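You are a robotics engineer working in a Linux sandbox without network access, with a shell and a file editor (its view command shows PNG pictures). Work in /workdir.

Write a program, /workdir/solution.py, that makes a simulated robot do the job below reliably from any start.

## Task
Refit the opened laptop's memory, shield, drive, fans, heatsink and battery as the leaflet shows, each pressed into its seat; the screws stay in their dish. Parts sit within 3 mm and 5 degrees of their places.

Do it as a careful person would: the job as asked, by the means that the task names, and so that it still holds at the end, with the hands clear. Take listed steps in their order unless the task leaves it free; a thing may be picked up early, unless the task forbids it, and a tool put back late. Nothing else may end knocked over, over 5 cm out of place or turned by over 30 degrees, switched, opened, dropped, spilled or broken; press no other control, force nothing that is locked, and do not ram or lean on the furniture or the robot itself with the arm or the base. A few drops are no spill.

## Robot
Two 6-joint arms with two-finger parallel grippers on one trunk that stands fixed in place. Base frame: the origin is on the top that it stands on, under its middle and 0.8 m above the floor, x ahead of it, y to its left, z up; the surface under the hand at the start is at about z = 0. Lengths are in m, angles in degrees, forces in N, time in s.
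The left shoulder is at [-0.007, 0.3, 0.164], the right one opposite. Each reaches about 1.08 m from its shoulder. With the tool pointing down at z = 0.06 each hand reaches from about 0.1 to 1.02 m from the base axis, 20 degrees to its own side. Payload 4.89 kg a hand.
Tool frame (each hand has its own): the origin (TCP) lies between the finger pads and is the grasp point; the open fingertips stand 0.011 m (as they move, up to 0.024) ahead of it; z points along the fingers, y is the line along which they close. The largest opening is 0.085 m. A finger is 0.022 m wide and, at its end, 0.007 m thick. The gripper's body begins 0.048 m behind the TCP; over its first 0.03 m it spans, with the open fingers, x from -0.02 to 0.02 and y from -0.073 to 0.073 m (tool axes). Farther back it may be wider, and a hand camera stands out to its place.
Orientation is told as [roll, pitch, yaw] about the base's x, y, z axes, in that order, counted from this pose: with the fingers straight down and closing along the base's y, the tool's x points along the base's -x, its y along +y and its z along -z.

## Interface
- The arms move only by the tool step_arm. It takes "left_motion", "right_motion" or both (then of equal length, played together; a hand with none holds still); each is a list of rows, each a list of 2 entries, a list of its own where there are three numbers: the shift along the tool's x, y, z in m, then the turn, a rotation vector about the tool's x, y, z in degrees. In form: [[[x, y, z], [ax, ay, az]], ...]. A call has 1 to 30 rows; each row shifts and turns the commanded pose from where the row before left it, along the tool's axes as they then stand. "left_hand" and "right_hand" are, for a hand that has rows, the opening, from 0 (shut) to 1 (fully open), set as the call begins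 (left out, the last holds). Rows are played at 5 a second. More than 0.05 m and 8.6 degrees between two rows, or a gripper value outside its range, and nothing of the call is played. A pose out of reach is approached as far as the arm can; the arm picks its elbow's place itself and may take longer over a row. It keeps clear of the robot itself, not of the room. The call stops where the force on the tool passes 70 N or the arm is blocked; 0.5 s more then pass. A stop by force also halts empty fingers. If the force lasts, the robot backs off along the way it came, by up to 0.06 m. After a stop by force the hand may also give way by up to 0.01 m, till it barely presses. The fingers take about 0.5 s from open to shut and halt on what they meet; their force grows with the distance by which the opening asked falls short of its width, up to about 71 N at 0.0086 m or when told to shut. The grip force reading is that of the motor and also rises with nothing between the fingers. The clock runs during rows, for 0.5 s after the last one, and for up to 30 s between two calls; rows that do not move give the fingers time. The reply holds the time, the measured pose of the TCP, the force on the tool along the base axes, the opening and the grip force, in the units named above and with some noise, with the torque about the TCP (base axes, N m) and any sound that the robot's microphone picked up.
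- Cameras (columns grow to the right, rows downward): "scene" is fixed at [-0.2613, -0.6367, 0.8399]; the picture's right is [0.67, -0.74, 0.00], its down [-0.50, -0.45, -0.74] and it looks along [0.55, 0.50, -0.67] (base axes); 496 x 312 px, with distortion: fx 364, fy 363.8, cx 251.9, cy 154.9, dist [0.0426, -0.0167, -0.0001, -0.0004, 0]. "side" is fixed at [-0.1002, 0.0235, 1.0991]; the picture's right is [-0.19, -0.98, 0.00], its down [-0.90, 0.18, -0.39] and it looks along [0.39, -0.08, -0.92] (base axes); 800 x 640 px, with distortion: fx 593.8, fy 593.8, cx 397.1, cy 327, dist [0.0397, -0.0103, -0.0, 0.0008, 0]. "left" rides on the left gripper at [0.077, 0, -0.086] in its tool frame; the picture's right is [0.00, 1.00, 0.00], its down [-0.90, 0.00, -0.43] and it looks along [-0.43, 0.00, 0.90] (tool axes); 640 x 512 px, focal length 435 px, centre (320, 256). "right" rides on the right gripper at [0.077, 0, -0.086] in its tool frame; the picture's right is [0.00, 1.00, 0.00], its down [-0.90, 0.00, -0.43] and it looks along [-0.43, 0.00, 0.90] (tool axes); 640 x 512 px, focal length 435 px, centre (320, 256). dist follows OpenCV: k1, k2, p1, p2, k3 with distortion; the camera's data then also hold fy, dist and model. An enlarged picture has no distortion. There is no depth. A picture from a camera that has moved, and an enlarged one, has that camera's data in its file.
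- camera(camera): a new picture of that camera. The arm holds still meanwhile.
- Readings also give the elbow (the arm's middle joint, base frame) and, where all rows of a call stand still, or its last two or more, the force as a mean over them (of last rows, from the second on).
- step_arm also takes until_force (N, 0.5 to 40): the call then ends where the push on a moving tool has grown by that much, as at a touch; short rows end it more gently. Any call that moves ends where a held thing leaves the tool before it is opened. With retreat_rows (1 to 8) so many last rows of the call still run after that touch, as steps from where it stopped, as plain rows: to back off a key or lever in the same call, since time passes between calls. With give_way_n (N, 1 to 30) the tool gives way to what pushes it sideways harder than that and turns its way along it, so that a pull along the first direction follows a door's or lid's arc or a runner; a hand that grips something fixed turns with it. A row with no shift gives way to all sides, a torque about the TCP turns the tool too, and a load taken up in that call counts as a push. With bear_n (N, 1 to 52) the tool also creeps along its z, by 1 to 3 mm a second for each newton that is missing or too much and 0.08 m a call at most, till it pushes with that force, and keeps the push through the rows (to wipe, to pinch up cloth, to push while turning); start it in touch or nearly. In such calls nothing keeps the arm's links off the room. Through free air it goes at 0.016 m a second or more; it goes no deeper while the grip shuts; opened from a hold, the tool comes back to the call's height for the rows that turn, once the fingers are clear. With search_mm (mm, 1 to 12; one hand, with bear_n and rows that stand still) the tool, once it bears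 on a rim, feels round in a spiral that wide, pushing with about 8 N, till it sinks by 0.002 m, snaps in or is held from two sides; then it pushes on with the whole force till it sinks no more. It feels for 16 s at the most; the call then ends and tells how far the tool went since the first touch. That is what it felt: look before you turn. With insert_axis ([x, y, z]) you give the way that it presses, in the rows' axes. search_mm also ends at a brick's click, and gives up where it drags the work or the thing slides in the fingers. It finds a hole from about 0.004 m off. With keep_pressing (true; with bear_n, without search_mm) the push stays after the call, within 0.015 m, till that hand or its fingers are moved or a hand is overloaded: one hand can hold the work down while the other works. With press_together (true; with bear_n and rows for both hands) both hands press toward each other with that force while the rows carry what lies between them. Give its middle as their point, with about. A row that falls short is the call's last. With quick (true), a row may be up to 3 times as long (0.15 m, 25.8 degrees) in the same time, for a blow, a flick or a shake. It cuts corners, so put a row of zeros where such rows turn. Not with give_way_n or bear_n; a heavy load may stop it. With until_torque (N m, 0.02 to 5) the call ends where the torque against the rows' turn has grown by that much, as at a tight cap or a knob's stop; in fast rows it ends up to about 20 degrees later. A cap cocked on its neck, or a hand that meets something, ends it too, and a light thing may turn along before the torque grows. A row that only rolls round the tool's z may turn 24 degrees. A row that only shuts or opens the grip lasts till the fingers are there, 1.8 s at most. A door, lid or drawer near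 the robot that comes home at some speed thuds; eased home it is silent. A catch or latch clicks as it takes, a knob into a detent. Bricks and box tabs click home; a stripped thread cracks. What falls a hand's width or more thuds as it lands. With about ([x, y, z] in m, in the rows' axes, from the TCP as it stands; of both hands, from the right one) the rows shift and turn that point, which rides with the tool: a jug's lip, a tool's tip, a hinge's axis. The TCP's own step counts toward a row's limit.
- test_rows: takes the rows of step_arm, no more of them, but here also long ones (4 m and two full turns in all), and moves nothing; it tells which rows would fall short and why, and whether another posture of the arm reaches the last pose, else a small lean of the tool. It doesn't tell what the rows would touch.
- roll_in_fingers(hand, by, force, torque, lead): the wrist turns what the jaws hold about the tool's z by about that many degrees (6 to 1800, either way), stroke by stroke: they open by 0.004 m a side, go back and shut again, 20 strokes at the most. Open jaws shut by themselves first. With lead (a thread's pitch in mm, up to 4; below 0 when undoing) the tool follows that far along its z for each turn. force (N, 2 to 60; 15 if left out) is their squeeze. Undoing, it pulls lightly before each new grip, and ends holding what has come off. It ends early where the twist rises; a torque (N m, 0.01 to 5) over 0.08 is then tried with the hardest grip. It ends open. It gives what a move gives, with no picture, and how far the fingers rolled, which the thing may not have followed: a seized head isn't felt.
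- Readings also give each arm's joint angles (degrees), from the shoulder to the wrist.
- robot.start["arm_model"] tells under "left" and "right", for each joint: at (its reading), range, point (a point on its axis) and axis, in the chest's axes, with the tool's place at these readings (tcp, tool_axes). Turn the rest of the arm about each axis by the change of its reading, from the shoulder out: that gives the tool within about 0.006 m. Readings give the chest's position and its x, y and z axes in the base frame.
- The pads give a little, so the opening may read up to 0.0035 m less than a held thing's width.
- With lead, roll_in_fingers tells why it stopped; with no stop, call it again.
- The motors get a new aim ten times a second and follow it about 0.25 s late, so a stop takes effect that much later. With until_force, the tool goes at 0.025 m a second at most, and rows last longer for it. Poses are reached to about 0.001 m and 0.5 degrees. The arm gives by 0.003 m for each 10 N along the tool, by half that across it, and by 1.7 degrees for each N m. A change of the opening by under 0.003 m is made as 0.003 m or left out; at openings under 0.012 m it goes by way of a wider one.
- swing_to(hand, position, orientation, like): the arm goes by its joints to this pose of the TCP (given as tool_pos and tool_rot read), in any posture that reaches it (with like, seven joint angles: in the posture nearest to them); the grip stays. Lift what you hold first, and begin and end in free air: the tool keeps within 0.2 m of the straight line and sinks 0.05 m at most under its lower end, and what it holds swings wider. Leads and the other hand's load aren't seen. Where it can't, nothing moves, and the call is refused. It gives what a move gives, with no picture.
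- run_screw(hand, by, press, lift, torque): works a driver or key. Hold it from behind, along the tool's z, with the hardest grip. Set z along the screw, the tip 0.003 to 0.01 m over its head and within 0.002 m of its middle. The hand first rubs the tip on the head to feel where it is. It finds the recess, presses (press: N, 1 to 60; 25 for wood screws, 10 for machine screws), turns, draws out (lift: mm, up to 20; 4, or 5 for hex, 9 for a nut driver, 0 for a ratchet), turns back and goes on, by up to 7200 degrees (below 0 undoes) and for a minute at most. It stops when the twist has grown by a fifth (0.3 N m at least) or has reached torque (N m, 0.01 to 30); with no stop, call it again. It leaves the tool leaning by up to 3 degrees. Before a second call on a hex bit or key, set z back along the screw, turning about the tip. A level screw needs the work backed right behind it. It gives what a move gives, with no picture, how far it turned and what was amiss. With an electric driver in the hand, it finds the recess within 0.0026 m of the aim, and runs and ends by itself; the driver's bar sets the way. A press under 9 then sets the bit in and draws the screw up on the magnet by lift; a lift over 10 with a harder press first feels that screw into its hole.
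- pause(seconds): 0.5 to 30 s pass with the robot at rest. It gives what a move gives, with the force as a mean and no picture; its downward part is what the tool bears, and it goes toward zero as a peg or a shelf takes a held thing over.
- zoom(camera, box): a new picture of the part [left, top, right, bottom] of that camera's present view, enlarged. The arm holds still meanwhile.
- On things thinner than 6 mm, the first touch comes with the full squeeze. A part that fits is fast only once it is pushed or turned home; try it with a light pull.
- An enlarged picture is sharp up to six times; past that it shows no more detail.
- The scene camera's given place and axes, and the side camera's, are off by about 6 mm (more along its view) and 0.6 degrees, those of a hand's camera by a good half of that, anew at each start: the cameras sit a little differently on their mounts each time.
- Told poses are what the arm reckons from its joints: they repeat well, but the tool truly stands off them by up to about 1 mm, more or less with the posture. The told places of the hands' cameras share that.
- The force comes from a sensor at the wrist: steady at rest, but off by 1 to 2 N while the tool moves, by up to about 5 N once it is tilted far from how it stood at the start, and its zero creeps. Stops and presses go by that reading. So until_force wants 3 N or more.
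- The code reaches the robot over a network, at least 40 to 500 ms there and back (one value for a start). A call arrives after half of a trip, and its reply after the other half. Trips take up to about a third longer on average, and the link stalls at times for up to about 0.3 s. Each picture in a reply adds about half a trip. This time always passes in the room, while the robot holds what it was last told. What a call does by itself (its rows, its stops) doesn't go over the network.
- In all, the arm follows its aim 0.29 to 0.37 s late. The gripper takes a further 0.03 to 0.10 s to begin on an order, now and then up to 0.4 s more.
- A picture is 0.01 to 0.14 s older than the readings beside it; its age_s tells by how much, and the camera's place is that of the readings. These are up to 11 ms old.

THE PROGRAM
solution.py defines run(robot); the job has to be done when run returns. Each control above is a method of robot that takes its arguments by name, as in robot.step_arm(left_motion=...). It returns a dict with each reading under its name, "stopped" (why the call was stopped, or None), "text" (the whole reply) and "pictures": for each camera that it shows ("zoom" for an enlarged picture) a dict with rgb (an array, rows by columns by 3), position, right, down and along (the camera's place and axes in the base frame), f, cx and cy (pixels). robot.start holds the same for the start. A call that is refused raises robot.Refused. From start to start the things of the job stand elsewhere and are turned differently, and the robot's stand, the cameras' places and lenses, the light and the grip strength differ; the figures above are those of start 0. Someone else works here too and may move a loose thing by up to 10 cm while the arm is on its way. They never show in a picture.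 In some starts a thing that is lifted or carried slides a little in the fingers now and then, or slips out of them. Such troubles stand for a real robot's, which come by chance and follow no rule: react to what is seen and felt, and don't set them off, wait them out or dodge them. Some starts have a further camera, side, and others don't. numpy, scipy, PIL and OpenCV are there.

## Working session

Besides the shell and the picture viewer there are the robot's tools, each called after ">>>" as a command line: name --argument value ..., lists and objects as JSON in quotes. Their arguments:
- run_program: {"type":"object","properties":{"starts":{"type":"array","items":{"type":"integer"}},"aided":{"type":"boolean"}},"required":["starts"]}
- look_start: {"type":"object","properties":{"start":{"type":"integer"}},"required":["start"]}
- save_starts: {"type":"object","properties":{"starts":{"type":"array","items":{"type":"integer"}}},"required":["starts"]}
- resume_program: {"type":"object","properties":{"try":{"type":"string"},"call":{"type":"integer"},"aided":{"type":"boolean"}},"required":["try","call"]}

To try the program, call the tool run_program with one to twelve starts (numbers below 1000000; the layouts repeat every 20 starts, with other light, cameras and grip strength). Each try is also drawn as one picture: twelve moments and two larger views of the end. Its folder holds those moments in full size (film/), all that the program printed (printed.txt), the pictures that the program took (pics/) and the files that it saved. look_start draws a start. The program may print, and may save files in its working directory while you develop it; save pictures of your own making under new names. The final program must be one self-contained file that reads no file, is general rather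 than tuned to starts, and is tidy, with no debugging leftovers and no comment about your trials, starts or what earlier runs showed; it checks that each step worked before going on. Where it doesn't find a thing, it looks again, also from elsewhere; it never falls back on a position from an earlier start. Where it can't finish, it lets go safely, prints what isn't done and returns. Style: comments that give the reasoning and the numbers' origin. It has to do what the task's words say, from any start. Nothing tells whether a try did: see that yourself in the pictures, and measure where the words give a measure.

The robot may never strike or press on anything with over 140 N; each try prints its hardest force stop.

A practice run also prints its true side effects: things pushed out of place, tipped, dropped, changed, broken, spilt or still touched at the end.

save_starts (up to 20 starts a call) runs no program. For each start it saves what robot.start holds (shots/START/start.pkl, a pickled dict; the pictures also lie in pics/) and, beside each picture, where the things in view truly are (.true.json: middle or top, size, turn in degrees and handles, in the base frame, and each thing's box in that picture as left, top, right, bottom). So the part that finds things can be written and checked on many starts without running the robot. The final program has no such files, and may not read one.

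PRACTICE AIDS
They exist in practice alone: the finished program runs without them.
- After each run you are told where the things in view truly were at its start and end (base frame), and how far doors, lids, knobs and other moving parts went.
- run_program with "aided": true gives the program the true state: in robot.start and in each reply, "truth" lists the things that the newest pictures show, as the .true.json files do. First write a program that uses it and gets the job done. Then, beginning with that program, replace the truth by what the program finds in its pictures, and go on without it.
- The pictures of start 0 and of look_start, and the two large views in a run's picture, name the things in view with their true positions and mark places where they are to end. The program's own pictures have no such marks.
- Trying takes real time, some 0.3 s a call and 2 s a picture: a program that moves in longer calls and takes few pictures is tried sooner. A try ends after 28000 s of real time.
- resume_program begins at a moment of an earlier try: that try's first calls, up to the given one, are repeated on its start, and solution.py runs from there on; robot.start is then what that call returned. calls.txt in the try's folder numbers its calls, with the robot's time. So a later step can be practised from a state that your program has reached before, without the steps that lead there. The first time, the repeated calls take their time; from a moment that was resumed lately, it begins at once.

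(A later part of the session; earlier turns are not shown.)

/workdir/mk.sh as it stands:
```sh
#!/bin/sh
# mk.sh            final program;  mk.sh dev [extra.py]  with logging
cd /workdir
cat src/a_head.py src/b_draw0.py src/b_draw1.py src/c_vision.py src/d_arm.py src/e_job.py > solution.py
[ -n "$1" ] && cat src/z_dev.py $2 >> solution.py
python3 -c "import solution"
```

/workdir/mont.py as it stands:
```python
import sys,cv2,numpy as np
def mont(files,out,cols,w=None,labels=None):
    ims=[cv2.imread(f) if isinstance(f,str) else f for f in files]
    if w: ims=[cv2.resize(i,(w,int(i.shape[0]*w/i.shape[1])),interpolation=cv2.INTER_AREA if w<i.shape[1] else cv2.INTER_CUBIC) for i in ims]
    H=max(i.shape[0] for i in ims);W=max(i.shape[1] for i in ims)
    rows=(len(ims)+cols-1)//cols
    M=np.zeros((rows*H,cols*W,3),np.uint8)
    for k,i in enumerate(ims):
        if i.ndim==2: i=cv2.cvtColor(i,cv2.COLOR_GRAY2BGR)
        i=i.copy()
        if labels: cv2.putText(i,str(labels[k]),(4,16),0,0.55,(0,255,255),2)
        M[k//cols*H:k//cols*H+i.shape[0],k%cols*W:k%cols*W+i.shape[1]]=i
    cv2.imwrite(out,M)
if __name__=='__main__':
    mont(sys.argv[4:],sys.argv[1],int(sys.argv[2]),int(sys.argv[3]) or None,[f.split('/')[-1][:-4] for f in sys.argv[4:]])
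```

```bash
cd /workdir; cat src/b_draw1.py
```

```text
# All in mm, measured from pictures of the things themselves. The laptop's origin is on the bench under its
# middle, x from the hinges to the battery bay, y to the left. A part's origin is on its top face, and its axes
# are the laptop's once it is seated.
LAPTOP = Drawing([
    # memory bed and its pad, processors, a strip between them, the drive's socket
    box(-96.3, -53.3, -7.8, 67.5, 9.9, BRIGHT), box(-76.8, -60.9, -0.1, 59.8, 10, DARK),
    box(-41.9, -17.7, 14.1, 51.2, 9.7), box(-69.4, -42.2, -59.8, -32.7, 9.6),
    box(-72.1, -39.7, -12.8, -11.5, 10.6, BRIGHT), box(-123, -99.8, 35.7, 40.6, 13.7, DARK, 4),
    # screw bosses and screws
    *(ring(x, y, 2.3, 12, BRIGHT) for x, y in (
        (-13.2, 58.7), (-10.2, 21.8), (-45.6, -5.5), (-27.7, -50.7), (-56.5, -79.4), (-76.4, -31),
        (-70.4, 130), (13.7, -140.6), (-8.4, -76.9), (-110.9, -44.4))),
    ring(13.8, 11.8, 4.3, 10.5, BRIGHT), ring(13.4, -63.9, 4.1, 10.6, BRIGHT), ring(-70.6, 109.5, 3.6, 10.4, BRIGHT),
    # chips and plugs
    box(-5.1, 2.4, 70.7, 78, 10.2, DARK), box(-3.4, 3.7, -34.4, -27.2, 10.2, DARK),
    box(-5.7, 0.7, -12.4, -6.5, 10.3, DARK), box(-19.7, -13.8, -70.7, -65.5, 10.2, DARK),
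    box(-114.3, -107.1, 54.7, 62.1, 10.2, DARK), box(8.8, 15.1, 50.5, 68.5, 11.8, DARK, 2),
    box(1.1, 6.6, -71.8, -64.4, 11.7, DARK, 2),
    # ribbon cables
    line([(21, 17.1), (58, 16.5)], 8.8, BRIGHT), line([(58, 27.6), (21, 27.8)], 8.9, BRIGHT),
    line([(40.5, 88), (40.7, 155)], 8.3, BRIGHT), line([(34.4, 155), (34.1, 88)], 8.3, BRIGHT),
    line([(54.9, -159.5), (55, -87.4), (41, -88)], 8.7, BRIGHT), line([(30, -20.6), (61, -20.6)], 8.7, BRIGHT),
    # labels and brackets
    box(46.5, 58.6, -13.3, -1, 8.8, BRIGHT), box(82.4, 93.7, -162, -151.8, 8.5, BRIGHT),
    box(77.7, 87.5, 11.3, 21.6, 8.7, BRIGHT), box(51.2, 61.4, -85.6, -64.7, 8, BRIGHT),
    box(-120.4, -108.6, -81.9, -65.5, 11.3, BRIGHT), box(-101.6, -98.3, 71.7, 97, 11.7, BRIGHT),
    box(16.5, 29.1, -163.8, -137.3, 9.6, BRIGHT), line([(32.6, 132), (32.1, 159.7), (19.6, 159.5)], 9.1, BRIGHT),
    box(63.3, 84.9, 160.6, 165.6, 11.4, BRIGHT), box(-111.7, -103.2, -100.2, -91.3, 12.5, BRIGHT),
    # where the green board meets the dark film and the fan bays
    line([(14.2, 98.6), (6.6, 91.3), (-0.5, 86.3), (-8.8, 82.9), (-5.6, 62.7), (3.2, 46), (4.1, -1), (-13.7, -1.8),
          (-14, -12.1), (-21, -11.3), (-26.1, -50.1), (-25.3, -77.4), (-13.4, -78.4), (-3.2, -81.4), (5, -86.6),
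          (11.4, -93.7)], 9.9, BRIGHT),
    line([(-90.2, -155.8), (-91.6, -115.2), (-93.7, -38.1), (-98.1, -37.1), (-97.8, 33.2)], 9.9, BRIGHT),
], outline=[(-127, -181), (127, -181), (127, 181), (-127, 181)])

MEMORY = Drawing([  # board, label, chip, contacts
    line([(-15, -33.8), (15, -33.8), (15, 33.8), (-15, 33.8)], 0, EITHER, 0.8), box(-3.6, 7.6, -14, 27, 0.9, BRIGHT),
    box(-3.9, 8.2, -29.7, -18, 0.8, DARK), box(-15, -12, -32.6, 32.6, 0, BRIGHT)])

DRIVE = Drawing([  # board, sticker, contacts, gilt notch
    box(-10.9, 10.9, -40, 40, 0, EITHER, 0.8), box(3.1, 8.5, -37.2, -31.9, 0, BRIGHT),
    line([(-9.5, 37.6), (10, 37.6)], 0, BRIGHT), line([(4, -40), (2.9, -37), (0, -35.8), (-2.9, -37), (-4, -40)], 0, BRIGHT)])

SHIELD = Drawing([  # can, printed mark
    box(-20.9, 20.9, -37, 37, 0, EITHER, 4), box(-20.8, 20.8, -36.9, 36.9, 0),
    line([(2, -8.7), (8, -9.7), (7.9, -5.4), (2.8, -4.2), (2, -8.7)], 0, DARK)])

BROWN_FAN = Drawing(fan([
    (32.9, 32.9), (-49.5, 31.2), (-50.2, 2.6), (-48.4, -9.2), (-43.7, -18.9), (-37.3, -26.7), (-28, -33),
    (-18.2, -36.2), (-7, -37.4), (4.3, -36.2), (14.8, -32.3), (23.7, -26.2), (29.7, -18.7), (33.2, -10.3),
    (34.1, -2.3), (32.7, 6.3), (29.6, 12.4)]))

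BLACK_FAN = Drawing(fan([
    (31, -17.6), (33.9, -12.4), (35.1, -4.4), (34.7, 4.2), (32.5, 13.5), (26.8, 24.4), (19.8, 30.8), (7.7, 35.6),
    (-4.5, 37.8), (-16.5, 36.8), (-28, 33.3), (-37.7, 26.7), (-45.1, 17.8), (-49.8, 7.8), (-51.2, -1.2),
    (-50.1, -10.9), (-50.4, -32), (32, -34.1)]))

HEATSINK = Drawing([
    # pipes and fins
    line([(-33.7, 164.1), (-40.6, 158.8), (-45.8, 151.4), (-48.5, 142), (-48.8, 109.8), (-46.4, 101.5), (-41.7, 94.1),
          (-9.4, 67.6)], -0.6, DARK, 1.5),
    line([(1, 72), (-35.1, 101.4), (-39, 109.7), (-38.8, 139.2)], -0.6, DARK, 1.5),
    line([(-52.7, -70), (-52, -140.2), (-47.7, -151.8), (-40.6, -160.3), (-32.6, -165.2)], -0.7, DARK, 1.5),
    line([(-32.7, -145.6), (-35.3, -139.3), (-36.4, -74.4), (-34.8, -69.9)], -0.4, DARK, 1.5),
    line([(-30.8, 151.6), (49, 153)], -0.3, DARK, 5), line([(56.3, 152.6), (56.5, 170.6)], 0.2, DARK),
    line([(55.2, -168), (55.2, -155)], 0.3, DARK),
    # the pipes' flat tops, which still show inside the dark laptop
    line([(8.5, 69.2), (10.2, -14.9), (8.8, -21.3), (4.6, -26.9), (-42.8, -55.2), (-48.7, -61.6), (-51.6, -70),
          (-51, -136.9), (-49, -146.8), (-41.7, -157.9), (-29.8, -165.6)], -0.6, BRIGHT),
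    line([(-46.1, -85.5), (-46.3, -70.5), (-43.7, -63.5), (-38.9, -58.9), (7.7, -31), (13.2, -24.5), (15.8, -16.4),
          (14.3, 69.2)], -0.4, BRIGHT),
    line([(-12.5, -49), (-35.3, -62), (-40.7, -67.4), (-42.6, -74.7), (-42.3, -85.5)], -0.5, BRIGHT),
    line([(-28.6, -150.4), (-34.2, -144.7), (-36.5, -137.1), (-37.5, -73.3), (-34.8, -67.5), (-9.9, -53.1)],
         -0.4, BRIGHT),
    line([(50.4, -162.9), (-23.1, -161.4)], -0.9, BRIGHT), line([(50.4, -154.3), (-23.1, -152.9)], -0.8, BRIGHT),
    line([(50.8, 171.7), (-22, 167.2)], 0.3, BRIGHT),
    # plates and spring arms
    line([(-7.3, 64.7), (-10.4, 55.5), (-8.7, 2)], -2.3, DARK, 0.5),
    line([(-4.2, -10.5), (-35, -11.7), (-35.2, -25.4)], -2.6, DARK, 0.5),
    line([(-42.6, -35.2), (-56.6, -35.5), (-55.9, -67.5)], -2.2, DARK, 0.5),
    line([(-14.9, -76.8), (-3.6, -61.9), (8.2, -53.8)], -1.6, DARK, 0.5),
    line([(12.9, -54), (13.3, -61.7), (29, -61.6), (29.6, -12.9), (21.8, -12.8)], -2.3, DARK, 0.5),
    line([(21.9, 0), (40.8, 0.6), (40.8, 47.4), (19.9, 46.5)], -2.3, DARK, 0.5),
    line([(19.7, 64.2), (19.2, 73.9), (2.8, 72.5)], -2.3, DARK, 0.5),
    # label, black pads, copper ring
    box(-48.6, -38.3, -137.6, -86.3, 0.7, BRIGHT), box(-6.5, -1.5, -17.5, -10.7, -1.9, DARK),
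    box(-42.8, -37.5, 139.1, 145, 0, DARK), ring(27.6, 23.4, 3.5, -1, BRIGHT),
], outline=[(57, 176), (-34, 176), (-49, 145), (-49, 103), (-10, 66), (-11, -10), (-35, -11), (-57, -35), (-53, -145),
            (-33, -178), (57, -178), (57, -146), (-35, -143), (-35, -72), (-19, -82), (12, -58), (30, -62), (30, 0),
            (41, 0), (41, 47), (20, 74), (1, 73), (-38, 106), (-38, 148), (57, 151)])

BATTERY = Drawing([  # body, label, plug
    box(-31, 31, -142, 142, 0, DARK, 6), box(-15.3, 15.1, -130.3, -93.5, 0, BRIGHT),
    box(-57.3, -52.9, 54.8, 70.8, -2.7, BRIGHT),
], outline=[(31, 142), (-31, 142), (-31, 71), (-58, 71), (-58, 53), (-31, 53), (-31, -142), (31, -142)])
```

```bash
cd /workdir; cat src/c_vision.py
```

```text
# ---------------------------------------------------------------- seeing

class View:
    """A picture from a hand camera, in which drawings can be searched for and measured."""

    def __init__(self, picture, mount, hand, width):
        self.rgb = cv2.GaussianBlur(picture['rgb'].astype(np.float32), (0, 0), 0.7)
        self.slopes = [cv2.Sobel(self.rgb, -1, *way, scale=1 / 8) for way in ((1, 0), (0, 1))]
        # Most of a picture is plain, so its lower quartile of slopes is the camera's grain.
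        self.faint = max(1.0, 3 * np.percentile(np.hypot(*self.slopes).mean(2), 25))
        axes = np.stack([picture['right'], picture['down'], picture['along']], 1)
        self.told = frame(picture['position'], Rotation.from_matrix(axes).as_rotvec(degrees=True))
        self.mount = mount  # the camera's true place on the hand; shared, so calibrating mends old views too
        self.focal = picture['f']
        self.centre = np.array([picture['cx'], picture['cy']]) - 0.5
        self.clear = np.zeros(self.rgb.shape[:2], np.uint8)
        self.clear[3:-3, 3:-3] = 1
        for side in (-1, 1):
            finger = [(x, side * y, z) for x in (-0.012, 0.012) for y in (width / 2, width / 2 + 0.008)
                      for z in (-tip_ahead(width), 0.02)]
            knuckle = [(x, side * y, 0.025) for x in (-0.015, 0.015) for y in (0.4 * width, width / 2 + 0.045)]
            self.block(self.clear, cv2.convexHull(np.float32(self.pixels(hand, finger + knuckle)))[:, 0])

    @property
    def camera(self):
        return self.told @ self.mount

    def pixels(self, pose, points):
        seen = carry(inverse(self.camera) @ pose, points)
        return self.centre + self.focal * seen[..., :2] / np.maximum(seen[..., 2:], 0.01)

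    @staticmethod
    def block(mask, corners):
        corners = [np.int32(np.round(corners))]
        cv2.fillPoly(mask, corners, 0)
        cv2.polylines(mask, corners, True, 0, 7)

    def mask(self, covers):
        """The pixels that neither the fingers nor the (drawing, pose) pairs in covers hide."""
        mask = self.clear.copy()
        for drawing, pose in covers:
            self.block(mask, self.pixels(pose, drawing.outline))
        return mask

    @staticmethod
    def sample(image, pixels, how=cv2.INTER_LINEAR):
        return cv2.remap(image, np.float32(pixels), None, how)

    def search(self, drawing, guess, radius, turn, covers=(), count=1):
        """The likeliest poses within radius and turn of the guess, best first.

        The picture is laid flat at the thing's height, and its edge directions are correlated with the
        drawing's. Clutter has no favourite direction and sums to nothing, whatever the light.
        """
        pixel = (self.camera[2, 3] - guess[2, 3]) / self.focal
        cell = max(pixel, np.clip(radius / 8, drawing.size / 120, max(drawing.size / 40, 0.002)))
        half, span, fine = int(drawing.size / cell) + 2, int(radius / cell) + 1, round(cell / pixel)
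        cells = 2 * (half + span) + 1
        axis = ((np.arange(cells * fine) + 0.5) / fine - cells / 2) * cell
        grid = np.stack(np.broadcast_arrays(axis[None], axis[:, None], np.median(drawing.points[:, 2])), -1)
        pixels = self.pixels(level(guess[:3, 3]), grid)
        flat = self.sample(self.rgb, pixels)
        slope = cv2.Sobel(flat, -1, 1, 0, scale=1 / 8) + 1j * cv2.Sobel(flat, -1, 0, 1, scale=1 / 8)
        power = (abs(slope) ** 2).mean(2) + (2 * self.faint) ** 2
        maps = np.dstack([slope.mean(2) / np.sqrt(power), (slope ** 2).mean(2) / power]).view(np.float32)
        maps *= self.sample(self.mask(covers), pixels, cv2.INTER_NEAREST)[..., None]
        maps = cv2.GaussianBlur(cv2.resize(maps, (cells, cells), interpolation=cv2.INTER_AREA), (0, 0), 0.6)

        steps = int(np.radians(turn) * drawing.size / (1.5 * cell)) + 1
        yaws = np.linspace(-turn, turn, 2 * steps + 1)
        best, best_yaw = np.zeros((2, 2 * span + 1, 2 * span + 1))
        for yaw in yaws:
            axes = (level((0, 0, 0), yaw) @ guess)[:3, :3]
            spots = np.round(drawing.points @ axes[:2].T / cell).astype(int) + half
            outward = drawing.normals @ (axes[0] + 1j * axes[1])
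            wanted = np.c_[-drawing.tones * outward, (drawing.tones == 0) * outward ** 2]
            pattern = np.zeros((2 * half + 1, 2 * half + 1, 2), np.complex64)
            np.add.at(pattern, (spots[:, 1], spots[:, 0]), wanted)
            score = cv2.matchTemplate(maps, pattern.view(np.float32), cv2.TM_CCORR)
            best_yaw[score > best] = yaw
            best = np.maximum(best, score)

        poses = []
        while len(poses) < count and best.max() > 0:
            row, column = np.unravel_index(best.argmax(), best.shape)
            pose = level((0, 0, 0), best_yaw[row, column]) @ guess
            pose[:3, 3] = guess[:3, 3] + cell * np.array([column - span, row - span, 0])
            # A wide search is coarse, too coarse to start a fit from.
            poses += self.search(drawing, pose, 2 * cell, 2 * (yaws[1] - yaws[0]), covers) if span > 16 else [pose]
            cv2.circle(best, (int(column), int(row)), 8, 0, -1)
        return poses

    def match(self, drawing, pose, reach, mask):
        """Looks across each drawn edge, reach pixels either way, for the edge in the picture.

        Gives the drawn points in sight, where each is seen, the way across it, and which were found.
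        """
        points = drawing.points.copy()
        eye = (inverse(pose) @ self.camera)[:3, 3]
        # Where a side wall faces the camera, the outline that shows is its lower edge.
        points[:, 2] -= drawing.walls * (((eye - points) * drawing.normals).sum(1) > 0)
        pixels = self.pixels(pose, points)
        sight = self.sample(mask, pixels[None], cv2.INTER_NEAREST)[0] > 0
        points, pixels, tones = points[sight], pixels[sight], drawing.tones[sight, None]
        if not sight.any():
            return points, pixels, pixels, sight[sight]
        along = self.pixels(pose, points + MM * np.cross(UP, drawing.normals[sight])) - pixels
        along /= np.linalg.norm(along, axis=1, keepdims=True)
        across = along[:, ::-1] * [-1, 1]
        offsets = np.arange(-reach - 1., reach + 2)
        rungs = pixels[:, None] + offsets[:, None] * across[:, None]
        slopes = np.stack([sum(self.sample(image, rungs + k * along[:, None], cv2.INTER_CUBIC) for k in (-2, 0, 2))
                           for image in self.slopes], -1) / 3
        rise, crosswise = (np.einsum('nkcd,nd->nkc', slopes, way) for way in (across, along))
        strength = np.where(tones, -tones * rise.mean(2), np.sqrt((rise ** 2).mean(2)))
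        before, here, after = strength[:, :-2], strength[:, 1:-1], strength[:, 2:]
        peaks = (here > before) & (here >= after) & (here > self.faint + 2 * abs(crosswise[:, 1:-1]).mean(2))
        merit = peaks * np.sqrt(abs(here)) * np.exp(-(offsets[1:-1] / (reach + 1)) ** 2)
        pick = np.arange(len(points)), merit.argmax(1)
        bend = np.minimum(before - 2 * here + after, -1e-6)[pick]
        shift = offsets[1:-1][pick[1]] + np.clip(0.5 * (before - after)[pick] / bend, -0.5, 0.5)
        return points, pixels + shift[:, None] * across, across, merit[pick] > 0


def fit(drawing, guess, views, covers=(), play=(0.002, 1.), whole=0.2):
    """Refines a pose by least squares over the edges; gives it with the share of them that fit.

    play is how far height (m) and tilt (degrees) are expected to differ from the guess. A few edges fit
    anywhere, so the share is counted out of at least the part whole of the drawing, in sight or not.
    """
    spread = [0.02, 0.02, play[0], play[1], play[1], 20.]
    masks = [view.mask(covers) for view in views]

    def posed(x):
        return guess @ frame(*np.split(x * spread, 2))

    def misses(x):
        pose = posed(x)
        return np.concatenate([((view.pixels(pose, points) - seen) * across).sum(1)[found]
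                               for view, (points, seen, across, found) in zip(views, matches)])

    def costs(x):
        # Stray edges count less and less; neighbouring points err together, so ten count as one.
        miss = misses(x) / (0.3 * reach)
        return np.r_[miss / (1 + miss ** 2) ** 0.4 / np.sqrt(10), x]

    x = np.zeros(6)
    for reach in (6, 4, 3, 2, 2):
        matches = [view.match(drawing, posed(x), reach, mask) for view, mask in zip(views, masks)]
        x = least_squares(costs, x, method='lm', max_nfev=50).x
    in_sight = sum(len(match[0]) for match in matches)
    return posed(x), (abs(misses(x)) < 1).sum() / max(in_sight, whole * len(drawing.points) * len(views))


def locate(drawing, guess, views, radius, turn, covers=(), **options):
    """The best fit near the guess, and its share: from the guess itself and from what a search turns up."""
    starts = [guess] + views[-1].search(drawing, guess, radius, turn, covers, count=2)
    return max((fit(drawing, start, views, covers, **options) for start in starts), key=lambda found: found[1])
```

```bash
cd /workdir; cat src/d_arm.py
```

```text
# ---------------------------------------------------------------- the arms
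# A hand's frame is its tool frame turned half round y: z points up the fingers, and yaw 0, lean 0 is straight down.

TO_TOOL = np.array([-1, 1, -1])
STILL = [[0, 0, 0], [0, 0, 0]]
OPEN = 0.085
TOUCH = 3.5  # N, just over the force reading's error in motion
CAMERA = np.array([-0.077, 0, 0.086])  # the hand camera's place in the hand's frame
# Shoulder to wrist, in m: the elbow folds to 164 degrees, and the two links are 0.82 m long.
SHORTEST, LONGEST = 0.166, 0.79


class Link:
    """The line to the robot: its latest readings, and every sound so far."""

    def __init__(self, robot):
        self.robot, self.now, self.sounds = robot, robot.start, []

    def call(self, name, **arguments):
        try:
            reply = getattr(self.robot, name)(**arguments)
        except self.robot.Refused as refusal:
            raise Trouble(f'{name} was refused: {refusal}') from refusal
        self.now = {**self.now, **reply}
        for text in reply['text'].splitlines():
            if text.startswith('heard'):
                self.sounds += re.findall('snap|pop', text)
        return reply


class Arm:
    def __init__(self, link, name):
        self.link, self.name = link, name
        self.side = 1 if name == 'left' else -1
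        start = link.robot.start
        self.base = np.add(start['chest position'], start['arm_model'][name]['point'][0])
        self.mount, self.calibrated = np.eye(4), False

    def read(self, what):
        return self.link.now[f'{self.name}_{what}']

    @property
    def pose(self):
        return leaning(self.read('tool_pos'), *self.read('tool_rot')[::-1])

    @property
    def width(self):
        return self.read('grip_width')

    @property
    def tip(self):
        return carry(self.pose, -UP * tip_ahead(self.width))

    def look(self):
        picture = self.link.call('camera', camera=self.name)['pictures'][self.name]
        return View(picture, self.mount, self.pose, self.width)

    def posture(self, pose):
        """The heading of the arm's plane, and the span from shoulder to wrist, that a pose needs.

        From the arm model: the wrist is 0.242 m up the hand, 0.134 m beside the arm's plane, on a 0.1 m link.
        """
        wrist = carry(pose, UP * 0.242) - self.base
        heading = np.arctan2(wrist[1], wrist[0]) + self.side * np.arcsin(min(1, 0.134 / np.hypot(*wrist[:2])))
        ahead = np.array([np.cos(heading), np.sin(heading), 0])
        link = np.cross(np.cross(UP, ahead), pose[:3, 2])
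        wrist -= 0.1 * link / np.linalg.norm(link)
        return np.degrees(heading), np.hypot(wrist @ ahead, wrist[2]) if wrist @ ahead > 0.05 else 0.

    def reaches(self, pose):
        heading, span = self.posture(pose)
        x, _, z = carry(pose, UP * 0.242)
        # A shelf hangs over the bench from x = 0.5, at z = 0.5, and the wrist is 0.08 m thick.
        return (SHORTEST + 0.004 < span < LONGEST and abs(wrap(yaw_of(pose) - heading)) < 165
                and (x < 0.42 or z < 0.41))

    def unwound(self, pose):
        """Position, yaw, lean and roll, with the yaw counted as the last joint has to turn for it."""
        roll, lean, yaw = Rotation.from_matrix(pose[:3, :3]).as_euler('xyz', degrees=True)
        heading = self.posture(pose)[0]
        return np.r_[pose[:3, 3], heading + wrap(yaw - heading), lean, roll]

    def rows(self, rows, width=None, **options):
        """Plays the rows; gives why the robot stopped them, or None."""
        if width is not None:
            options[f'{self.name}_hand'] = float(np.clip(width / OPEN, 0, 1))
        for first in range(0, len(rows), 30):
            stopped = self.link.call('step_arm', **{f'{self.name}_motion': rows[first:first + 30]}, **options)['stopped']
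            if stopped:
                return stopped

    def row(self, shift, turn=(0, 0, 0)):
        """The row for a shift and a turn along the base's axes."""
        return [(TO_TOOL * (np.asarray(step) @ self.pose[:3, :3])).tolist() for step in (shift, turn)]

    def follow(self, poses, width=None, **options):
        steps = [inverse(a) @ b for a, b in zip([self.pose] + poses, poses)]
        rows = [[(TO_TOOL * step[:3, 3]).tolist(), (TO_TOOL * turn_of(step)).tolist()] for step in steps]
        stopped = self.rows(rows + [STILL], width, **options)
        # Out of reach the arm falls short without a word, so its arrival is checked.
        if np.linalg.norm(self.pose[:3, 3] - poses[-1][:3, 3]) > 0.005:
            raise Trouble(f'the {self.name} hand did not arrive ({stopped or "out of reach"})')

    def move(self, goal, width=None, stride=0.035, **options):
        """A straight move, bent outward where the arm could not fold enough."""
        start, end = self.unwound(self.pose), self.unwound(goal)
        count = max(np.linalg.norm((end - start)[:3]) / stride, np.linalg.norm((end - start)[3:]) / (200 * stride))
        poses = [leaning(step[:3], *step[3:]) for step in np.linspace(start, end, int(count) + 2)[1:]]
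        for pose in poses:
            outward = pose[:2, 3] - self.base[:2]
            while self.posture(pose)[1] < SHORTEST:
                pose[:2, 3] += 0.002 * outward / np.linalg.norm(outward)
        self.follow(poses, width, **options)

    def travel(self, goal, height, width=None, stride=0.035):
        """Up, across with the TCP at least this high, and down."""
        for pose in self.pose, goal:
            if pose[2, 3] < height - 0.005:
                self.move(raised(pose, height - pose[2, 3]), None if pose is not goal else width, stride)
        self.move(goal, width, stride)

    def settle(self, goal):
        """The last millimetres: the arm takes aims in whole millimetres and half degrees, so only those are asked."""
        for _ in range(4):
            shift = np.round((goal - self.pose)[:3, 3] / (1.05 * MM)) * MM
            turn = np.round(turn_of(goal @ inverse(self.pose)) / 0.55) * 0.5
            if not (shift.any() or turn.any()):
                return
            self.rows([self.row(shift, turn), STILL])

    def shift(self, way, stride=0.01, width=None, **options):
        count = int(np.linalg.norm(way) / stride) + 1
        return self.rows([self.row(np.divide(way, count))] * count, width, **options)

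    def lower(self, depth, stride=0.001):
        """Straight down by whole millimetres; gives whether it touched something on the way."""
        return depth > 0.5 * MM and bool(self.shift(-UP * round(depth, 3), stride, until_force=TOUCH))

    def fingers(self, width):
        self.rows([STILL] * 3, width)

    def around(self, radius, bearing, height=0.28):
        return level(carry(level(self.base * [1, 1, 0], bearing), (radius, 0, height)), bearing)

    def swing(self, bearing):
        """Round its own base on a tight circle, which stays in front of the shelf and above the bench's things."""
        start = np.degrees(np.arctan2(*(self.pose[:2, 3] - self.base[:2])[::-1]))
        height = max(self.pose[2, 3], 0.12)
        self.travel(self.around(0.3, start, height), height, OPEN)
        self.move(self.around(0.3, start))
        self.follow([self.around(0.3, step) for step in np.linspace(start, bearing, int(abs(bearing - start) / 7) + 2)[1:]])

    def park(self):
        """Out to its side, so that the other arm can work right up to this one's base."""
        self.swing(125 * self.side)
        self.move(self.around(0.45, 130 * self.side))

    def unpark(self):
        self.swing(0)

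    def draw_back(self):
        """Out from under the shelf, level, and outward so that the hands do not meet."""
        back = self.pose[0, 3] - 0.34
        if back > 0:
            self.move(frame((-back, 0.4 * back * self.side, 0)) @ self.pose)

    def lookout(self, point, distance, yaw=0.):
        """A pose in reach from which the point shows above the fingers, or None."""
        for lean in (12, 20, 28, 4, -4, -12, -20, -28):
            pose = leaning((0, 0, 0), yaw, lean)
            # The upper middle of the picture lies 14 degrees ahead of the fingers' direction.
            pose[:3, 3] = point - carry(pose, CAMERA + distance * np.array([0.24, 0, -0.97]))
            if self.reaches(pose):
                return pose
```

```bash
cd /workdir; cat src/e_job.py; cat src/z_dev.py; cat dv.py; cat t2.py
```

```text
# ---------------------------------------------------------------- the parts

class Part:
    """Lengths are given in mm. seat: of the part's origin in the laptop. grip: x, y and yaw of the hand on the
    part. width: between the pads. depth: of the fingertips under its top. presses: where to push it home.
    colour: a spot on it, and what must hold for that spot's red, green and blue."""

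    def __init__(self, name, drawing, seat, grip, width, depth, presses, colour=None):
        self.name, self.drawing, self.colour = name, drawing, colour
        self.seat = level(np.multiply(seat, MM))
        self.grip = level((grip[0] * MM, grip[1] * MM, -depth * MM), grip[2])
        self.width, self.depth, self.presses = width * MM, depth * MM, np.multiply(presses, MM)

    def hold(self, turn, lean):
        """The hand's pose in the part's frame, turned half round or not, and leaning about the closing line."""
        # A leaning finger reaches down with one corner; the strip of pad that meets the part is centred on the grip.
        corner = np.sign(lean) * 0.011
        strip = np.sign(lean) * min(0.011, self.depth / 2 / np.tan(np.radians(abs(lean) or 1)))
        return self.grip @ level((0, 0, 0), turn) @ frame((strip, 0, 0), (0, lean, 0)) @ frame((-corner, 0, tip_ahead(self.width)))

    def has_colour(self, view, pose):
        if self.colour is None:
            return True
        (x, y), test = self.colour
        patch = [(x + dx, y + dy, 0) for dx in (-3, 0, 3) for dy in range(-8, 9, 2)]
        return test(*np.median(view.sample(view.rgb, view.pixels(pose, np.multiply(patch, MM))[None])[0], 0))


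# In the leaflet's order. Seats: screw holes over their bosses, the rest as the leaflet's view from above has them.
# The bench also holds a blue memory module and a black drive; the leaflet shows the green and the teal one.
PARTS = [
    Part('memory', MEMORY, (-73, 29.9, 12.1), (0, 0, 0), 67.2, 4.3, [(2, 0, 0.9)],
         ((-8, 0), lambda r, g, b: g > 1.05 * max(r, b))),
    Part('drive', DRIVE, (-110.9, -4.4, 12.8), (0, 0, 90), 22.1, 4.3, [(0, 0, 0)],
         ((-2, 0), lambda r, g, b: min(g, b) > 1.15 * r)),
    Part('shield', SHIELD, (-75, 29.9, 14), (0, 0, 0), 74.3, 4, [(0, 0, 0)],
         ((-14, 0), lambda r, g, b: g < 1.08 * r)),
    Part('brown fan', BROWN_FAN, (-15.9, 118.1, 14.2), (-6.2, -2.7, 1.2), 69.3, 4.5, [(-28, 0, 0)]),
    Part('black fan', BLACK_FAN, (-17.8, -115.1, 14.2), (-6.2, 2.3, -1.5), 70.8, 4.5, [(-28, 0, 0)]),
    Part('heatsink', HEATSINK, (-37.9, -1.4, 14.2), (-44.1, -89, 90.6), 16, 4.3, [(12.5, 0, -0.4)]),
    Part('battery', BATTERY, (74.6, -3.2, 14.2), (0, 0, 90), 62, 4.5, [(0, 0, 0)]),
]


# ---------------------------------------------------------------- the job

SURE = 0.6  # share of fitting edges for a thing in the open; a wrong place gives under 0.5
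CARRY = 0.034  # height of a carried part's top over its seat or rest: it clears tools and rims, and cannot fall far


class Job:
    def __init__(self, robot):
        self.link = Link(robot)
        self.arms = [Arm(self.link, 'right'), Arm(self.link, 'left')]
        self.laptop = None
        self.places = {}  # where each loose part was last seen
        self.seated = {}  # where each fitted part sits in the laptop

    def use(self, arm):
        if arm is not self.arm:
            self.arm.park()
            self.arm = arm
            arm.unpark()

    def covers(self):
        return [(part.drawing, self.laptop @ pose) for part, pose in self.seated.items()]

    def begin(self):
        for arm in self.arms:
            arm.draw_back()
        self.arms[1].park()

    # ---- finding

    def recognise(self, drawing, view, height, accept=lambda view, pose: True):
        """The best pose and share for a thing that may lie anywhere in the picture, at about this height."""
        eye, way = view.camera[:3, 3], view.camera[:3, :3] @ [0, -0.2, 1]
        middle = level(eye + way * (height - eye[2]) / way[2])
        found = [fit(drawing, start, [view], play=(0.006, 1.5), whole=0.8)
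                 for start in view.search(drawing, middle, 0.75 * eye[2], 180, count=3)]
        return max((item for item in found if accept(view, item[0])), key=lambda item: item[1], default=(None, 0))

    def survey(self, wanted):
        """Looks over the bench strip by strip, with the other hand too if something is still missing."""
        best = {part: (None, SURE) for part in wanted}
        for arm in sorted(self.arms, key=lambda arm: arm is not self.arm):
            self.use(arm)
            for y in (0.05, 0.3, 0.55) if arm.side < 0 else (0.2, 0.45, 0.7, 0.9):
                arm.travel(leaning((0.3, y * arm.side, 0.3), 0, 12), 0.12, OPEN)
                view = arm.look()
                for part in wanted:
                    found = self.recognise(LAPTOP, view, 0) if part is None else self.recognise(part.drawing, view, 0.015, part.has_colour)
                    best[part] = max(best[part], found, key=lambda item: item[1])
            if all(pose is not None for pose, _ in best.values()):
                break
        for part, (pose, _) in best.items():
            if part is None:
                self.laptop = pose
            elif pose is not None:
                self.places[part] = pose

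    def calibrate(self):
        """Finds how the camera sits on the hand: the laptop lies flat on the bench, in one place, in every view."""
        arm, sightings = self.arm, []
        for yaw in (-70, 0, 70, -35, 35):
            pose = arm.lookout(carry(self.laptop, (-0.02, 0, 0.01)), 0.25, yaw)
            if pose is not None and len(sightings) < 3:
                arm.travel(pose, 0.12, OPEN)
                view = arm.look()
                seen, share = locate(LAPTOP, self.laptop, [view], 0.02, 4, self.covers(), play=(0.005, 1))
                if share < SURE:
                    self.laptop = None
                    raise Trouble('the laptop is not where it was')
                sightings.append((view.told, inverse(view.camera) @ seen))
        corners = np.array([(x, y, 0.01) for x in (-0.08, 0.06) for y in (-0.1, 0.1)])

        def costs(x):
            mount = frame(x[:3] * MM, x[3:6])
            laptop = level(self.laptop[:3, 3] * [1, 1, 0] + x[6:9] * MM, yaw_of(self.laptop) + x[9])
            gaps = [carry(told @ mount @ seen, corners) - carry(laptop, corners) for told, seen in sightings]
            # The mount is good to about 4 mm and 0.4 degrees, a sighting to 0.4 mm, the bench's height to 0.2 mm.
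            return np.r_[np.ravel(gaps) / (0.4 * MM), x[:3] / 4, x[3:6] / 0.4, x[8] / 0.2]

        x = least_squares(costs, np.zeros(10)).x
        arm.mount[:], arm.calibrated = frame(x[:3] * MM, x[3:6]), True
        self.laptop = level(self.laptop[:3, 3] * [1, 1, 0] + x[6:9] * MM, yaw_of(self.laptop) + x[9])

    def sight_laptop(self, views, covers):
        pose, share = locate(LAPTOP, self.laptop, views, 0.006, 2, self.covers() + covers, play=(0.0007, 0.15), whole=0.08)
        if share < 0.5:
            raise Trouble('the laptop is not where it was')
        self.laptop = pose

    # ---- one part

    def plan(self, part):
        """The arm, and its pose on the part, that reach both the part and its seat with the least lean."""
        options = []
        for arm, turn, lean in itertools.product(self.arms, (0, 180), range(-28, 29, 2)):
            hold = part.hold(turn, lean)
            poses = [flat(self.places[part]) @ hold, self.laptop @ part.seat @ hold]
            if all(arm.reaches(raised(pose, height)) for pose in poses for height in (0, 0.1)):
                # With the camera on the robot's side of the hand it stays clear of the leaflet.
                behind = sum(max(0, abs(yaw_of(pose)) - 100) for pose in poses)
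                options.append((abs(lean) + 6 * (arm is not self.arm) + 0.2 * behind + turn / 1000, arm, hold))
        if not options:
            raise Trouble(f'neither hand reaches both the {part.name} and its seat')
        return min(options, key=lambda option: option[0])[1:]

    def pick(self, part, hold):
        """Takes the part; gives its pose in the hand's frame."""
        arm, views = self.arm, []
        gap = min(part.width + 0.012, OPEN)
        for height, width, radius in ((0.1, OPEN, 0.015), (0.022, gap, 0.004)):
            arm.travel(raised(flat(self.places[part]) @ hold, height), 0 if views else 0.12, width)
            views.append(arm.look())
            pose, share = locate(part.drawing, self.places[part], views, radius, 8, play=(0.004, 1.5))
            if share < 0.5 or not part.has_colour(views[0], pose):
                del self.places[part]
                raise Trouble(f'the {part.name} is not where it was')
            self.places[part] = pose
        goal = flat(pose) @ hold
        arm.settle(raised(goal, 0.022))
        arm.lower(0.014, 0.003)
        arm.settle(raised(goal, 0.008))
        arm.lower(0.008)
        # The fingers swing downward as they close, so they are first brought up to the part, then squeezed.
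        arm.fingers(part.width - 0.0005)
        arm.fingers(part.width - 0.007)
        held = inverse(arm.pose) @ pose
        self.feel(part)
        arm.shift(UP * 0.008, 0.002)
        arm.move(raised(goal, CARRY), stride=0.01)
        return self.sight_held(part, held, arm.look())

    def feel(self, part):
        if abs(self.arm.width - part.width) > 0.003:
            raise Trouble(f'the {part.name} is not between the fingers')

    def sight_held(self, part, held, view):
        self.feel(part)
        hand = self.arm.pose
        pose, share = locate(part.drawing, hand @ held, [view], 0.004, 4, play=(0.0005, 0.7), whole=0.1)
        if share < 0.35:
            raise Trouble(f'the {part.name} does not show in the hand as it was taken')
        return inverse(hand) @ pose

    def sight_both(self, part, held):
        """The part's pose in the hand and its offset from the seat, from one picture, so that the arm's errors cancel."""
        view = self.arm.look()
        held = self.sight_held(part, held, view)
        self.sight_laptop([view], [(part.drawing, self.arm.pose @ held)])
        return held, inverse(self.laptop @ part.seat) @ self.arm.pose @ held

    def place(self, part, held):
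        arm = self.arm

        def over_seat(height):
            return raised(self.laptop @ part.seat @ inverse(held), height)

        arm.travel(over_seat(CARRY), max(arm.pose[2, 3], over_seat(CARRY)[2, 3]), stride=0.02)
        held, offset = self.sight_both(part, held)
        arm.move(over_seat(0.012), stride=0.008)
        for _ in range(3):
            arm.settle(over_seat(0.012))
            held, offset = self.sight_both(part, held)
            if np.abs(offset[:2, 3]).max() < 0.7 * MM and abs(yaw_of(offset)) < 0.4:
                break
        arm.lower(0.016)
        held, offset = self.sight_both(part, held)
        arm.fingers(part.width + 0.004)
        self.places[part] = arm.pose @ held
        arm.shift(UP * 0.04)

    def inspect(self, part):
        """The offset of a part that lies in the laptop from its seat, seen from two sides."""
        arm, views = self.arm, []
        for yaw in (-30, 30, 0, -60, 60):
            pose = arm.lookout(self.places[part][:3, 3], max(0.19, 1.6 * part.drawing.size), yaw)
            if pose is not None and len(views) < 2:
                arm.travel(pose, 0.07, OPEN)
                views.append(arm.look())
        pose, share = locate(part.drawing, self.places[part], views, 0.008, 6, play=(0.003, 2))
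        self.sight_laptop(views, [(part.drawing, pose)])
        self.places[part] = pose
        return inverse(self.laptop @ part.seat) @ pose

    def press(self, part, hold):
        arm = self.arm
        for spot in part.presses:
            goal = flat(self.places[part]) @ hold
            goal[:3, 3] = 0
            corner = 0.011 * np.sign(round(-goal[2, 0], 1))
            goal[:3, 3] = carry(self.places[part], spot) - carry(goal, (corner, 0, -tip_ahead(0)))
            arm.travel(raised(goal, 0.02), 0.07, 0)
            arm.move(raised(goal, 0.005), stride=0.006)
            arm.settle(raised(goal, 0.005))
            arm.lower(0.01)
            for force in (25, 50):
                arm.rows([STILL] * 8, bear_n=force, insert_axis=arm.row(-UP)[0])
            arm.shift(UP * 0.03, 0.005)

    def refit(self, part):
        arm, hold = self.plan(part)
        self.use(arm)
        if not arm.calibrated:
            self.calibrate()
        self.place(part, self.pick(part, hold))
        self.inspect(part)
        self.press(part, hold)
        self.seated[part] = part.seat @ self.inspect(part)


def flat(pose):
    return level(pose[:3, 3], yaw_of(pose))


def run(robot):
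    job = Job(robot)
    job.begin()
    job.survey([None] + PARTS)
    for part in PARTS:
        job.refit(part)


# ======================================================================== development only
import pickle, time as _time, traceback
np.set_printoptions(precision=2, suppress=True, linewidth=170)
DEV = dict(n=0, link=None, shots={}, cpu=0)
NAMES = {id(v): k for k, v in list(globals().items()) if isinstance(v, Drawing)}
def ps(T): return 'None' if T is None else '(%.2f %.2f %.2f | %.2f %.2f %.2f)' % (*T[:3, 3] * 1000, *turn_of(T))
def log(*a): print('%3d %6.1f' % (DEV['n'], DEV['link'].now['time_s'] if DEV['link'] else 0), *a, flush=True)
def _wrap(owner, name, after):
    old = getattr(owner, name) if not isinstance(owner, dict) else owner[name]
    def new(*a, **k):
        r = old(*a, **k); after(r, *a, **k); return r
    if isinstance(owner, dict): owner[name] = new
    else: setattr(owner, name, new)
def _call(r, link, name, **k):
    DEV['n'] += 1; DEV['link'] = link; DEV['truth'] = r.get('truth')
    notes = [l[:90] for l in r['text'].split('\n') if l.startswith(('heard', 'stopped'))]
    if name == 'step_arm':
        h = 'left' if 'left_motion' in k else 'right'
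        if notes or 'bear_n' in k or 'until_force' in k or (h + '_hand' in k and not np.any(k[h + '_motion'])):
            T = leaning(r[h + '_tool_pos'], *r[h + '_tool_rot'][::-1])
            log('   ', h, {x: round(v, 3) for x, v in k.items() if isinstance(v, (int, float))}, 'tip', carry(T, -UP * tip_ahead(r[h + '_grip_width'])) * 1000, r[h + '_tool_rot'],
                'F', r[h + '_contact_force'], 'w', r[h + '_grip_width'], r[h + '_grasp_force'], [n[:22] + n[30:62] if n.startswith('stopped in') else n for n in notes] or '')
    if name == 'camera':
        DEV['pic'] = r['pictures'][k['camera']]
_wrap(Link, 'call', _call)
def _look(v, arm):
    v.n = DEV['n']
    DEV['shots'][v.n] = dict(jpg=cv2.imencode('.png', DEV['pic']['rgb'])[1], cam={k: x for k, x in DEV['pic'].items() if k != 'rgb'}, arm=arm.name, hand=arm.pose, width=arm.width, mount=arm.mount.copy(), truth=DEV['truth'], fits=[])
_wrap(Arm, 'look', _look)
def _locate(r, drawing, guess, views, radius, turn, covers=(), **k):
    log('  locate', NAMES[id(drawing)], [v.n for v in views], ps(r[0]), '%.2f' % r[1], 'moved', ps(inverse(guess) @ r[0]))
    for v in views: DEV['shots'][v.n]['fits'].append(dict(name=NAMES[id(drawing)], pose=r[0], share=r[1], guess=guess, views=[v.n for v in views], covers=[(NAMES[id(d)], T) for d, T in covers], options=k, radius=radius, turn=turn))
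_wrap(globals(), 'locate', _locate)
_wrap(Job, 'recognise', lambda r, job, d, v, *a: r[1] > 0.4 and log('  recognise', NAMES[id(d)], v.n, ps(r[0]), '%.2f' % r[1]))
_wrap(Job, 'calibrate', lambda r, job: log('calibrated', job.arm.name, ps(job.arm.mount), 'laptop', ps(job.laptop)))
_wrap(Job, 'plan', lambda r, job, part: log('==== plan', part.name, r[0].name, np.array(r[0].unwound(r[1])[3:5])))
_wrap(Job, 'sight_both', lambda r, job, part, held: log(' offset', part.name, ps(r[1])))
_wrap(Job, 'inspect', lambda r, job, part: log(' INSPECT', part.name, ps(r)))
_run = run
def run(robot):
    t = _time.time()
    try:
        globals().get('dev_run', _run)(robot)
    except Exception:
        print(traceback.format_exc())
    pickle.dump(DEV['shots'], open('shots.pkl', 'wb'))
    log('END real %.0f s cpu %.0f' % (_time.time() - t, _time.process_time()), DEV['link'].sounds)
import pickle,sys,time,glob,os
import numpy as np
np.set_printoptions(precision=3, suppress=True, linewidth=170)
for f in ('a_head','b_draw0','b_draw1','c_vision'):
    if os.path.exists('/workdir/src/%s.py'%f): exec(compile(open('/workdir/src/%s.py'%f).read(),f,'exec'))
from mont import mont
def attitude(yaw, lean=0., roll=0.):
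    return Rotation.from_euler('xyz', [roll, lean, yaw], degrees=True).as_matrix() * [-1, 1, -1]
def toolof(p):
    ax=np.stack([p['right'],p['down'],p['along']],1)
    C=np.array([[0,1,0],[-0.903,0,-0.43],[-0.43,0,0.903]]).T
    R=Rotation.from_matrix(ax@C.T).as_matrix(); T=np.eye(4); T[:3,:3]=R; T[:3,3]=p['position']-R@[0.077,0,-0.086]
    return T@np.diag([-1.,1,-1,1])
def mkview(p, mount=None, width=None, hand=None):
    if width is None:
        r=p.get('reading') or {}
        width=r.get((hand or 'left')+'_grip_width',0.085)
    return View(p, np.eye(4) if mount is None else mount, toolof(p), width)
def overlay(view, drawing, pose, k=2, covers=(), im=None, crop=False):
    if im is None:
        im=cv2.resize(np.uint8(255*(view.rgb/255)**0.7),None,fx=k,fy=k,interpolation=cv2.INTER_CUBIC)[...,::-1].copy()
    mask=view.mask(covers)
    for c in cv2.findContours(cv2.resize(mask,None,fx=k,fy=k,interpolation=0),cv2.RETR_LIST,cv2.CHAIN_APPROX_SIMPLE)[0]: cv2.polylines(im,[c],True,(255,255,0),1)
    P,seen,ac,found=view.match(drawing,pose,2,mask); uv=view.pixels(pose,P)
    ok=found&(abs(((uv-seen)*ac).sum(1))<1)
    for q,o,f in zip(uv,ok,found):
        c=tuple(np.int32(((q+.5)*k-.5)*16)); cv2.circle(im,c,16,(0,255,0) if o else (0,160,255) if f else (0,0,255),-1,cv2.LINE_AA,4)
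    if crop and len(uv):
        a=np.maximum(0,(uv.min(0)-15)*k).astype(int); b=((uv.max(0)+15)*k).astype(int); im=im[a[1]:b[1],a[0]:b[0]]
    return im
def ps(T): return '(%.2f %.2f %.2f | %.2f %.2f %.2f)'%(*T[:3,3]*1000,*turn_of(T))
import solution as S, pickle, time, numpy as np, sys
class R: pass
for s in map(int,sys.argv[1:]):
    r=R(); r.start=pickle.load(open(f'shots/{s}/start.pkl','rb')); job=S.Job(r)
    for arm in job.arms:
        v=S.View(r.start['pictures'][arm.name],arm.mount,arm.pose,arm.width); v.n=s; t=time.time()
        job.recognise(S.LAPTOP,v,0)
        for p in S.PARTS: job.recognise(p.drawing,v,0.015,p.has_colour)
        print(arm.name,arm.pose[:3,3],time.time()-t)
```

View /workdir/start0/pics/000_side.png

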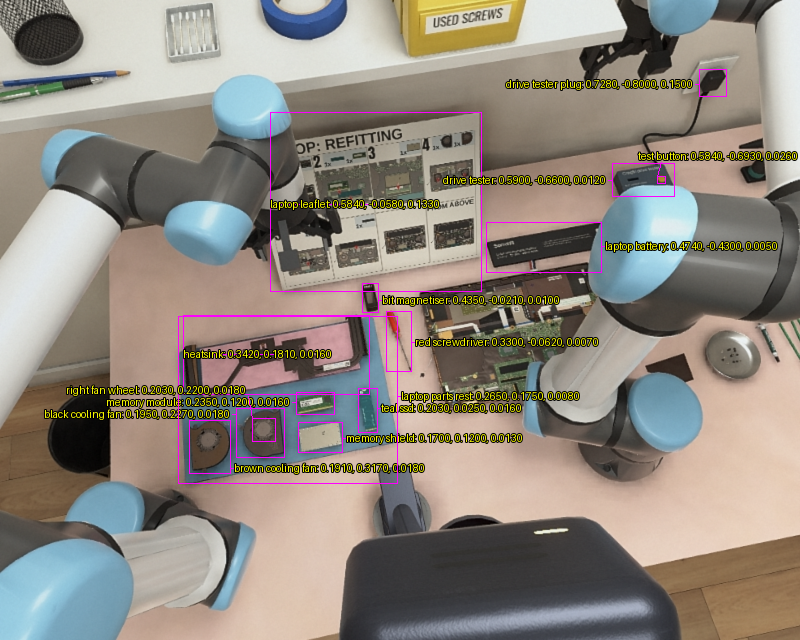

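```bash
cd /workdir; ls v | head -100; cat mont.py; ls shots/4 shots/4/pics; python3 -c "
import json;print(json.dumps(json.load(open('shots/4/pics/000_scene.true.json')),indent=0)[:2500])"
```

```text
a.png
b.png
c.png
import sys,cv2,numpy as np
def mont(files,out,cols,w=None,labels=None):
    ims=[cv2.imread(f) if isinstance(f,str) else f for f in files]
    if w: ims=[cv2.resize(i,(w,int(i.shape[0]*w/i.shape[1])),interpolation=cv2.INTER_AREA if w<i.shape[1] else cv2.INTER_CUBIC) for i in ims]
    H=max(i.shape[0] for i in ims);W=max(i.shape[1] for i in ims)
    rows=(len(ims)+cols-1)//cols
    M=np.zeros((rows*H,cols*W,3),np.uint8)
    for k,i in enumerate(ims):
        if i.ndim==2: i=cv2.cvtColor(i,cv2.COLOR_GRAY2BGR)
        i=i.copy()
        if labels: cv2.putText(i,str(labels[k]),(4,16),0,0.55,(0,255,255),2)
        M[k//cols*H:k//cols*H+i.shape[0],k%cols*W:k%cols*W+i.shape[1]]=i
    cv2.imwrite(out,M)
if __name__=='__main__':
    mont(sys.argv[4:],sys.argv[1],int(sys.argv[2]),int(sys.argv[3]) or None,[f.split('/')[-1][:-4] for f in sys.argv[4:]])
shots/4:
pics
start.pkl

shots/4/pics:
000_left.json
000_left.png
000_left.true.json
000_right.json
000_right.png
000_right.true.json
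000_scene.json
000_scene.png
000_scene.true.json
000_side.json
000_side.png
000_side.true.json
{
"time_s": 0.0,
"things": [
{
"name": "memory module",
"centre": [
0.235,
0.12,
0.016
],
"size": [
0.067,
0.03,
0.003
],
"yaw": -90.0,
"tilt": 0,
"foot_top_z": [
0.015,
0.018
],
"box": [
197,
174,
218,
184
]
},
{
"name": "memory shield",
"centre": [
0.17,
0.12,
0.013
],
"size": [
0.074,
0.043,
0.004
],
"yaw": -90.0,
"tilt": 0,
"foot_top_z": [
0.011,
0.015
],
"box": [
195,
191,
218,
204
]
},
{
"name": "teal ssd",
"centre": [
0.203,
0.025,
0.016
],
"size": [
0.08,
0.022,
0.002
],
"yaw": 0.0,
"tilt": 0,
"foot_top_z": [
0.015,
0.017
],
"box": [
232,
175,
239,
198
]
},
{
"name": "brown cooling fan",
"centre": [
0.191,
0.317,
0.018
],
"size": [
0.071,
0.091,
0.006
],
"yaw": -90.0,
"tilt": 0,
"foot_top_z": [
0.015,
0.021
],
"box": [
134,
181,
157,
208
]
},
{
"name": "black cooling fan",
"centre": [
0.195,
0.227,
0.018
],
"size": [
0.081,
0.086,
0.006
],
"yaw": -90.0,
"tilt": 0,
"foot_top_z": [
0.015,
0.021
],
"box": [
163,
179,
188,
205
]
},
{
"name": "heatsink",
"centre": [
0.342,
0.181,
0.016
],
"size": [
0.353,
0.113,
0.007
],
"yaw": -90.0,
"tilt": 1,
"foot_top_z": [
0.01,
0.022
],
"box": [
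140,
136,
241,
166
]
},
{
"name": "laptop battery",
"centre": [
0.474,
-0.43,
0.005
],
"size": [
0.284,
0.088,
0.006
],
"yaw": -90.0,
"tilt": 2,
"foot_top_z": [
0.0,
0.009
],
"box": [
312,
106,
387,
126
]
},
{
"name": "keyboard ribbon cable",
"centre": [
0.338,
-0.314,
0.009
],
"handles": [
[
0.32,
-0.314,
0.011
]
],
"moves": "turns",
"axis": [
0.0,
1.0,
0.0
],
"pivot": [
0.362,
-0.314,
0.009
],
"now": -0.0,
"shut_open": [
0.0,
50.0
],
"box": [
321,
142,
333,
153
]
},
{
"name": "sensor ribbon cable",
"centre": [
0.327,
-0.35,
0.01
],
"handles": [
[
0.32,
-0.35,
0.011
]
],
"moves": "turns",
"axis": [
0.0,
1.0,
0.0
],
"pivot": [
0.34,
-0.35,
0.009
],
"now": -0.0,
"shut_open": [
0.0,
50.0
]
},
{
"name": "backlight ribbon cable",
"centre": [
0.326,
-0.339,
0.01
],
"handles": [
[
0.32,
-0.339,
0.011
]
],
"moves": "turns",
"axis": [
0.0,
1.0,
0.0
],
"pivot": [
0.338,
-0.339,
0.009
],
"now": -0.0,
"shut_open": [
0.0,
50.0
]
},
{
"name": "usb board ribbon cable",
"centre": [
0.331,
-0.38,
0.009
],
"handles": [
[
0.319,
-0.379,
0.011
]
],
"moves": "turns",
"axis": [
0.0,
1.0,
0.0
],
"pivot": [
0.354,
-0.386,
0.009
],
"now": -0.0,
"shut_open": [
0.0,
50.0
],
"box": [
343,
144,
348,
152
]
},
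{
"name": "red antenna lead",
"centre": [
0.362,
-0.503,
0.045
],
"handles": [
[
0.372,
-0.503,
0.049
]
],
"moves": "turns",
"axis": [
0.61,
0.79,
0.0
],
"pivot": [
0.323,
-0.476,
0.016
],
"now":
```

```bash
cd /workdir; ./mk.sh dev; echo ok
```

```text
ok
```

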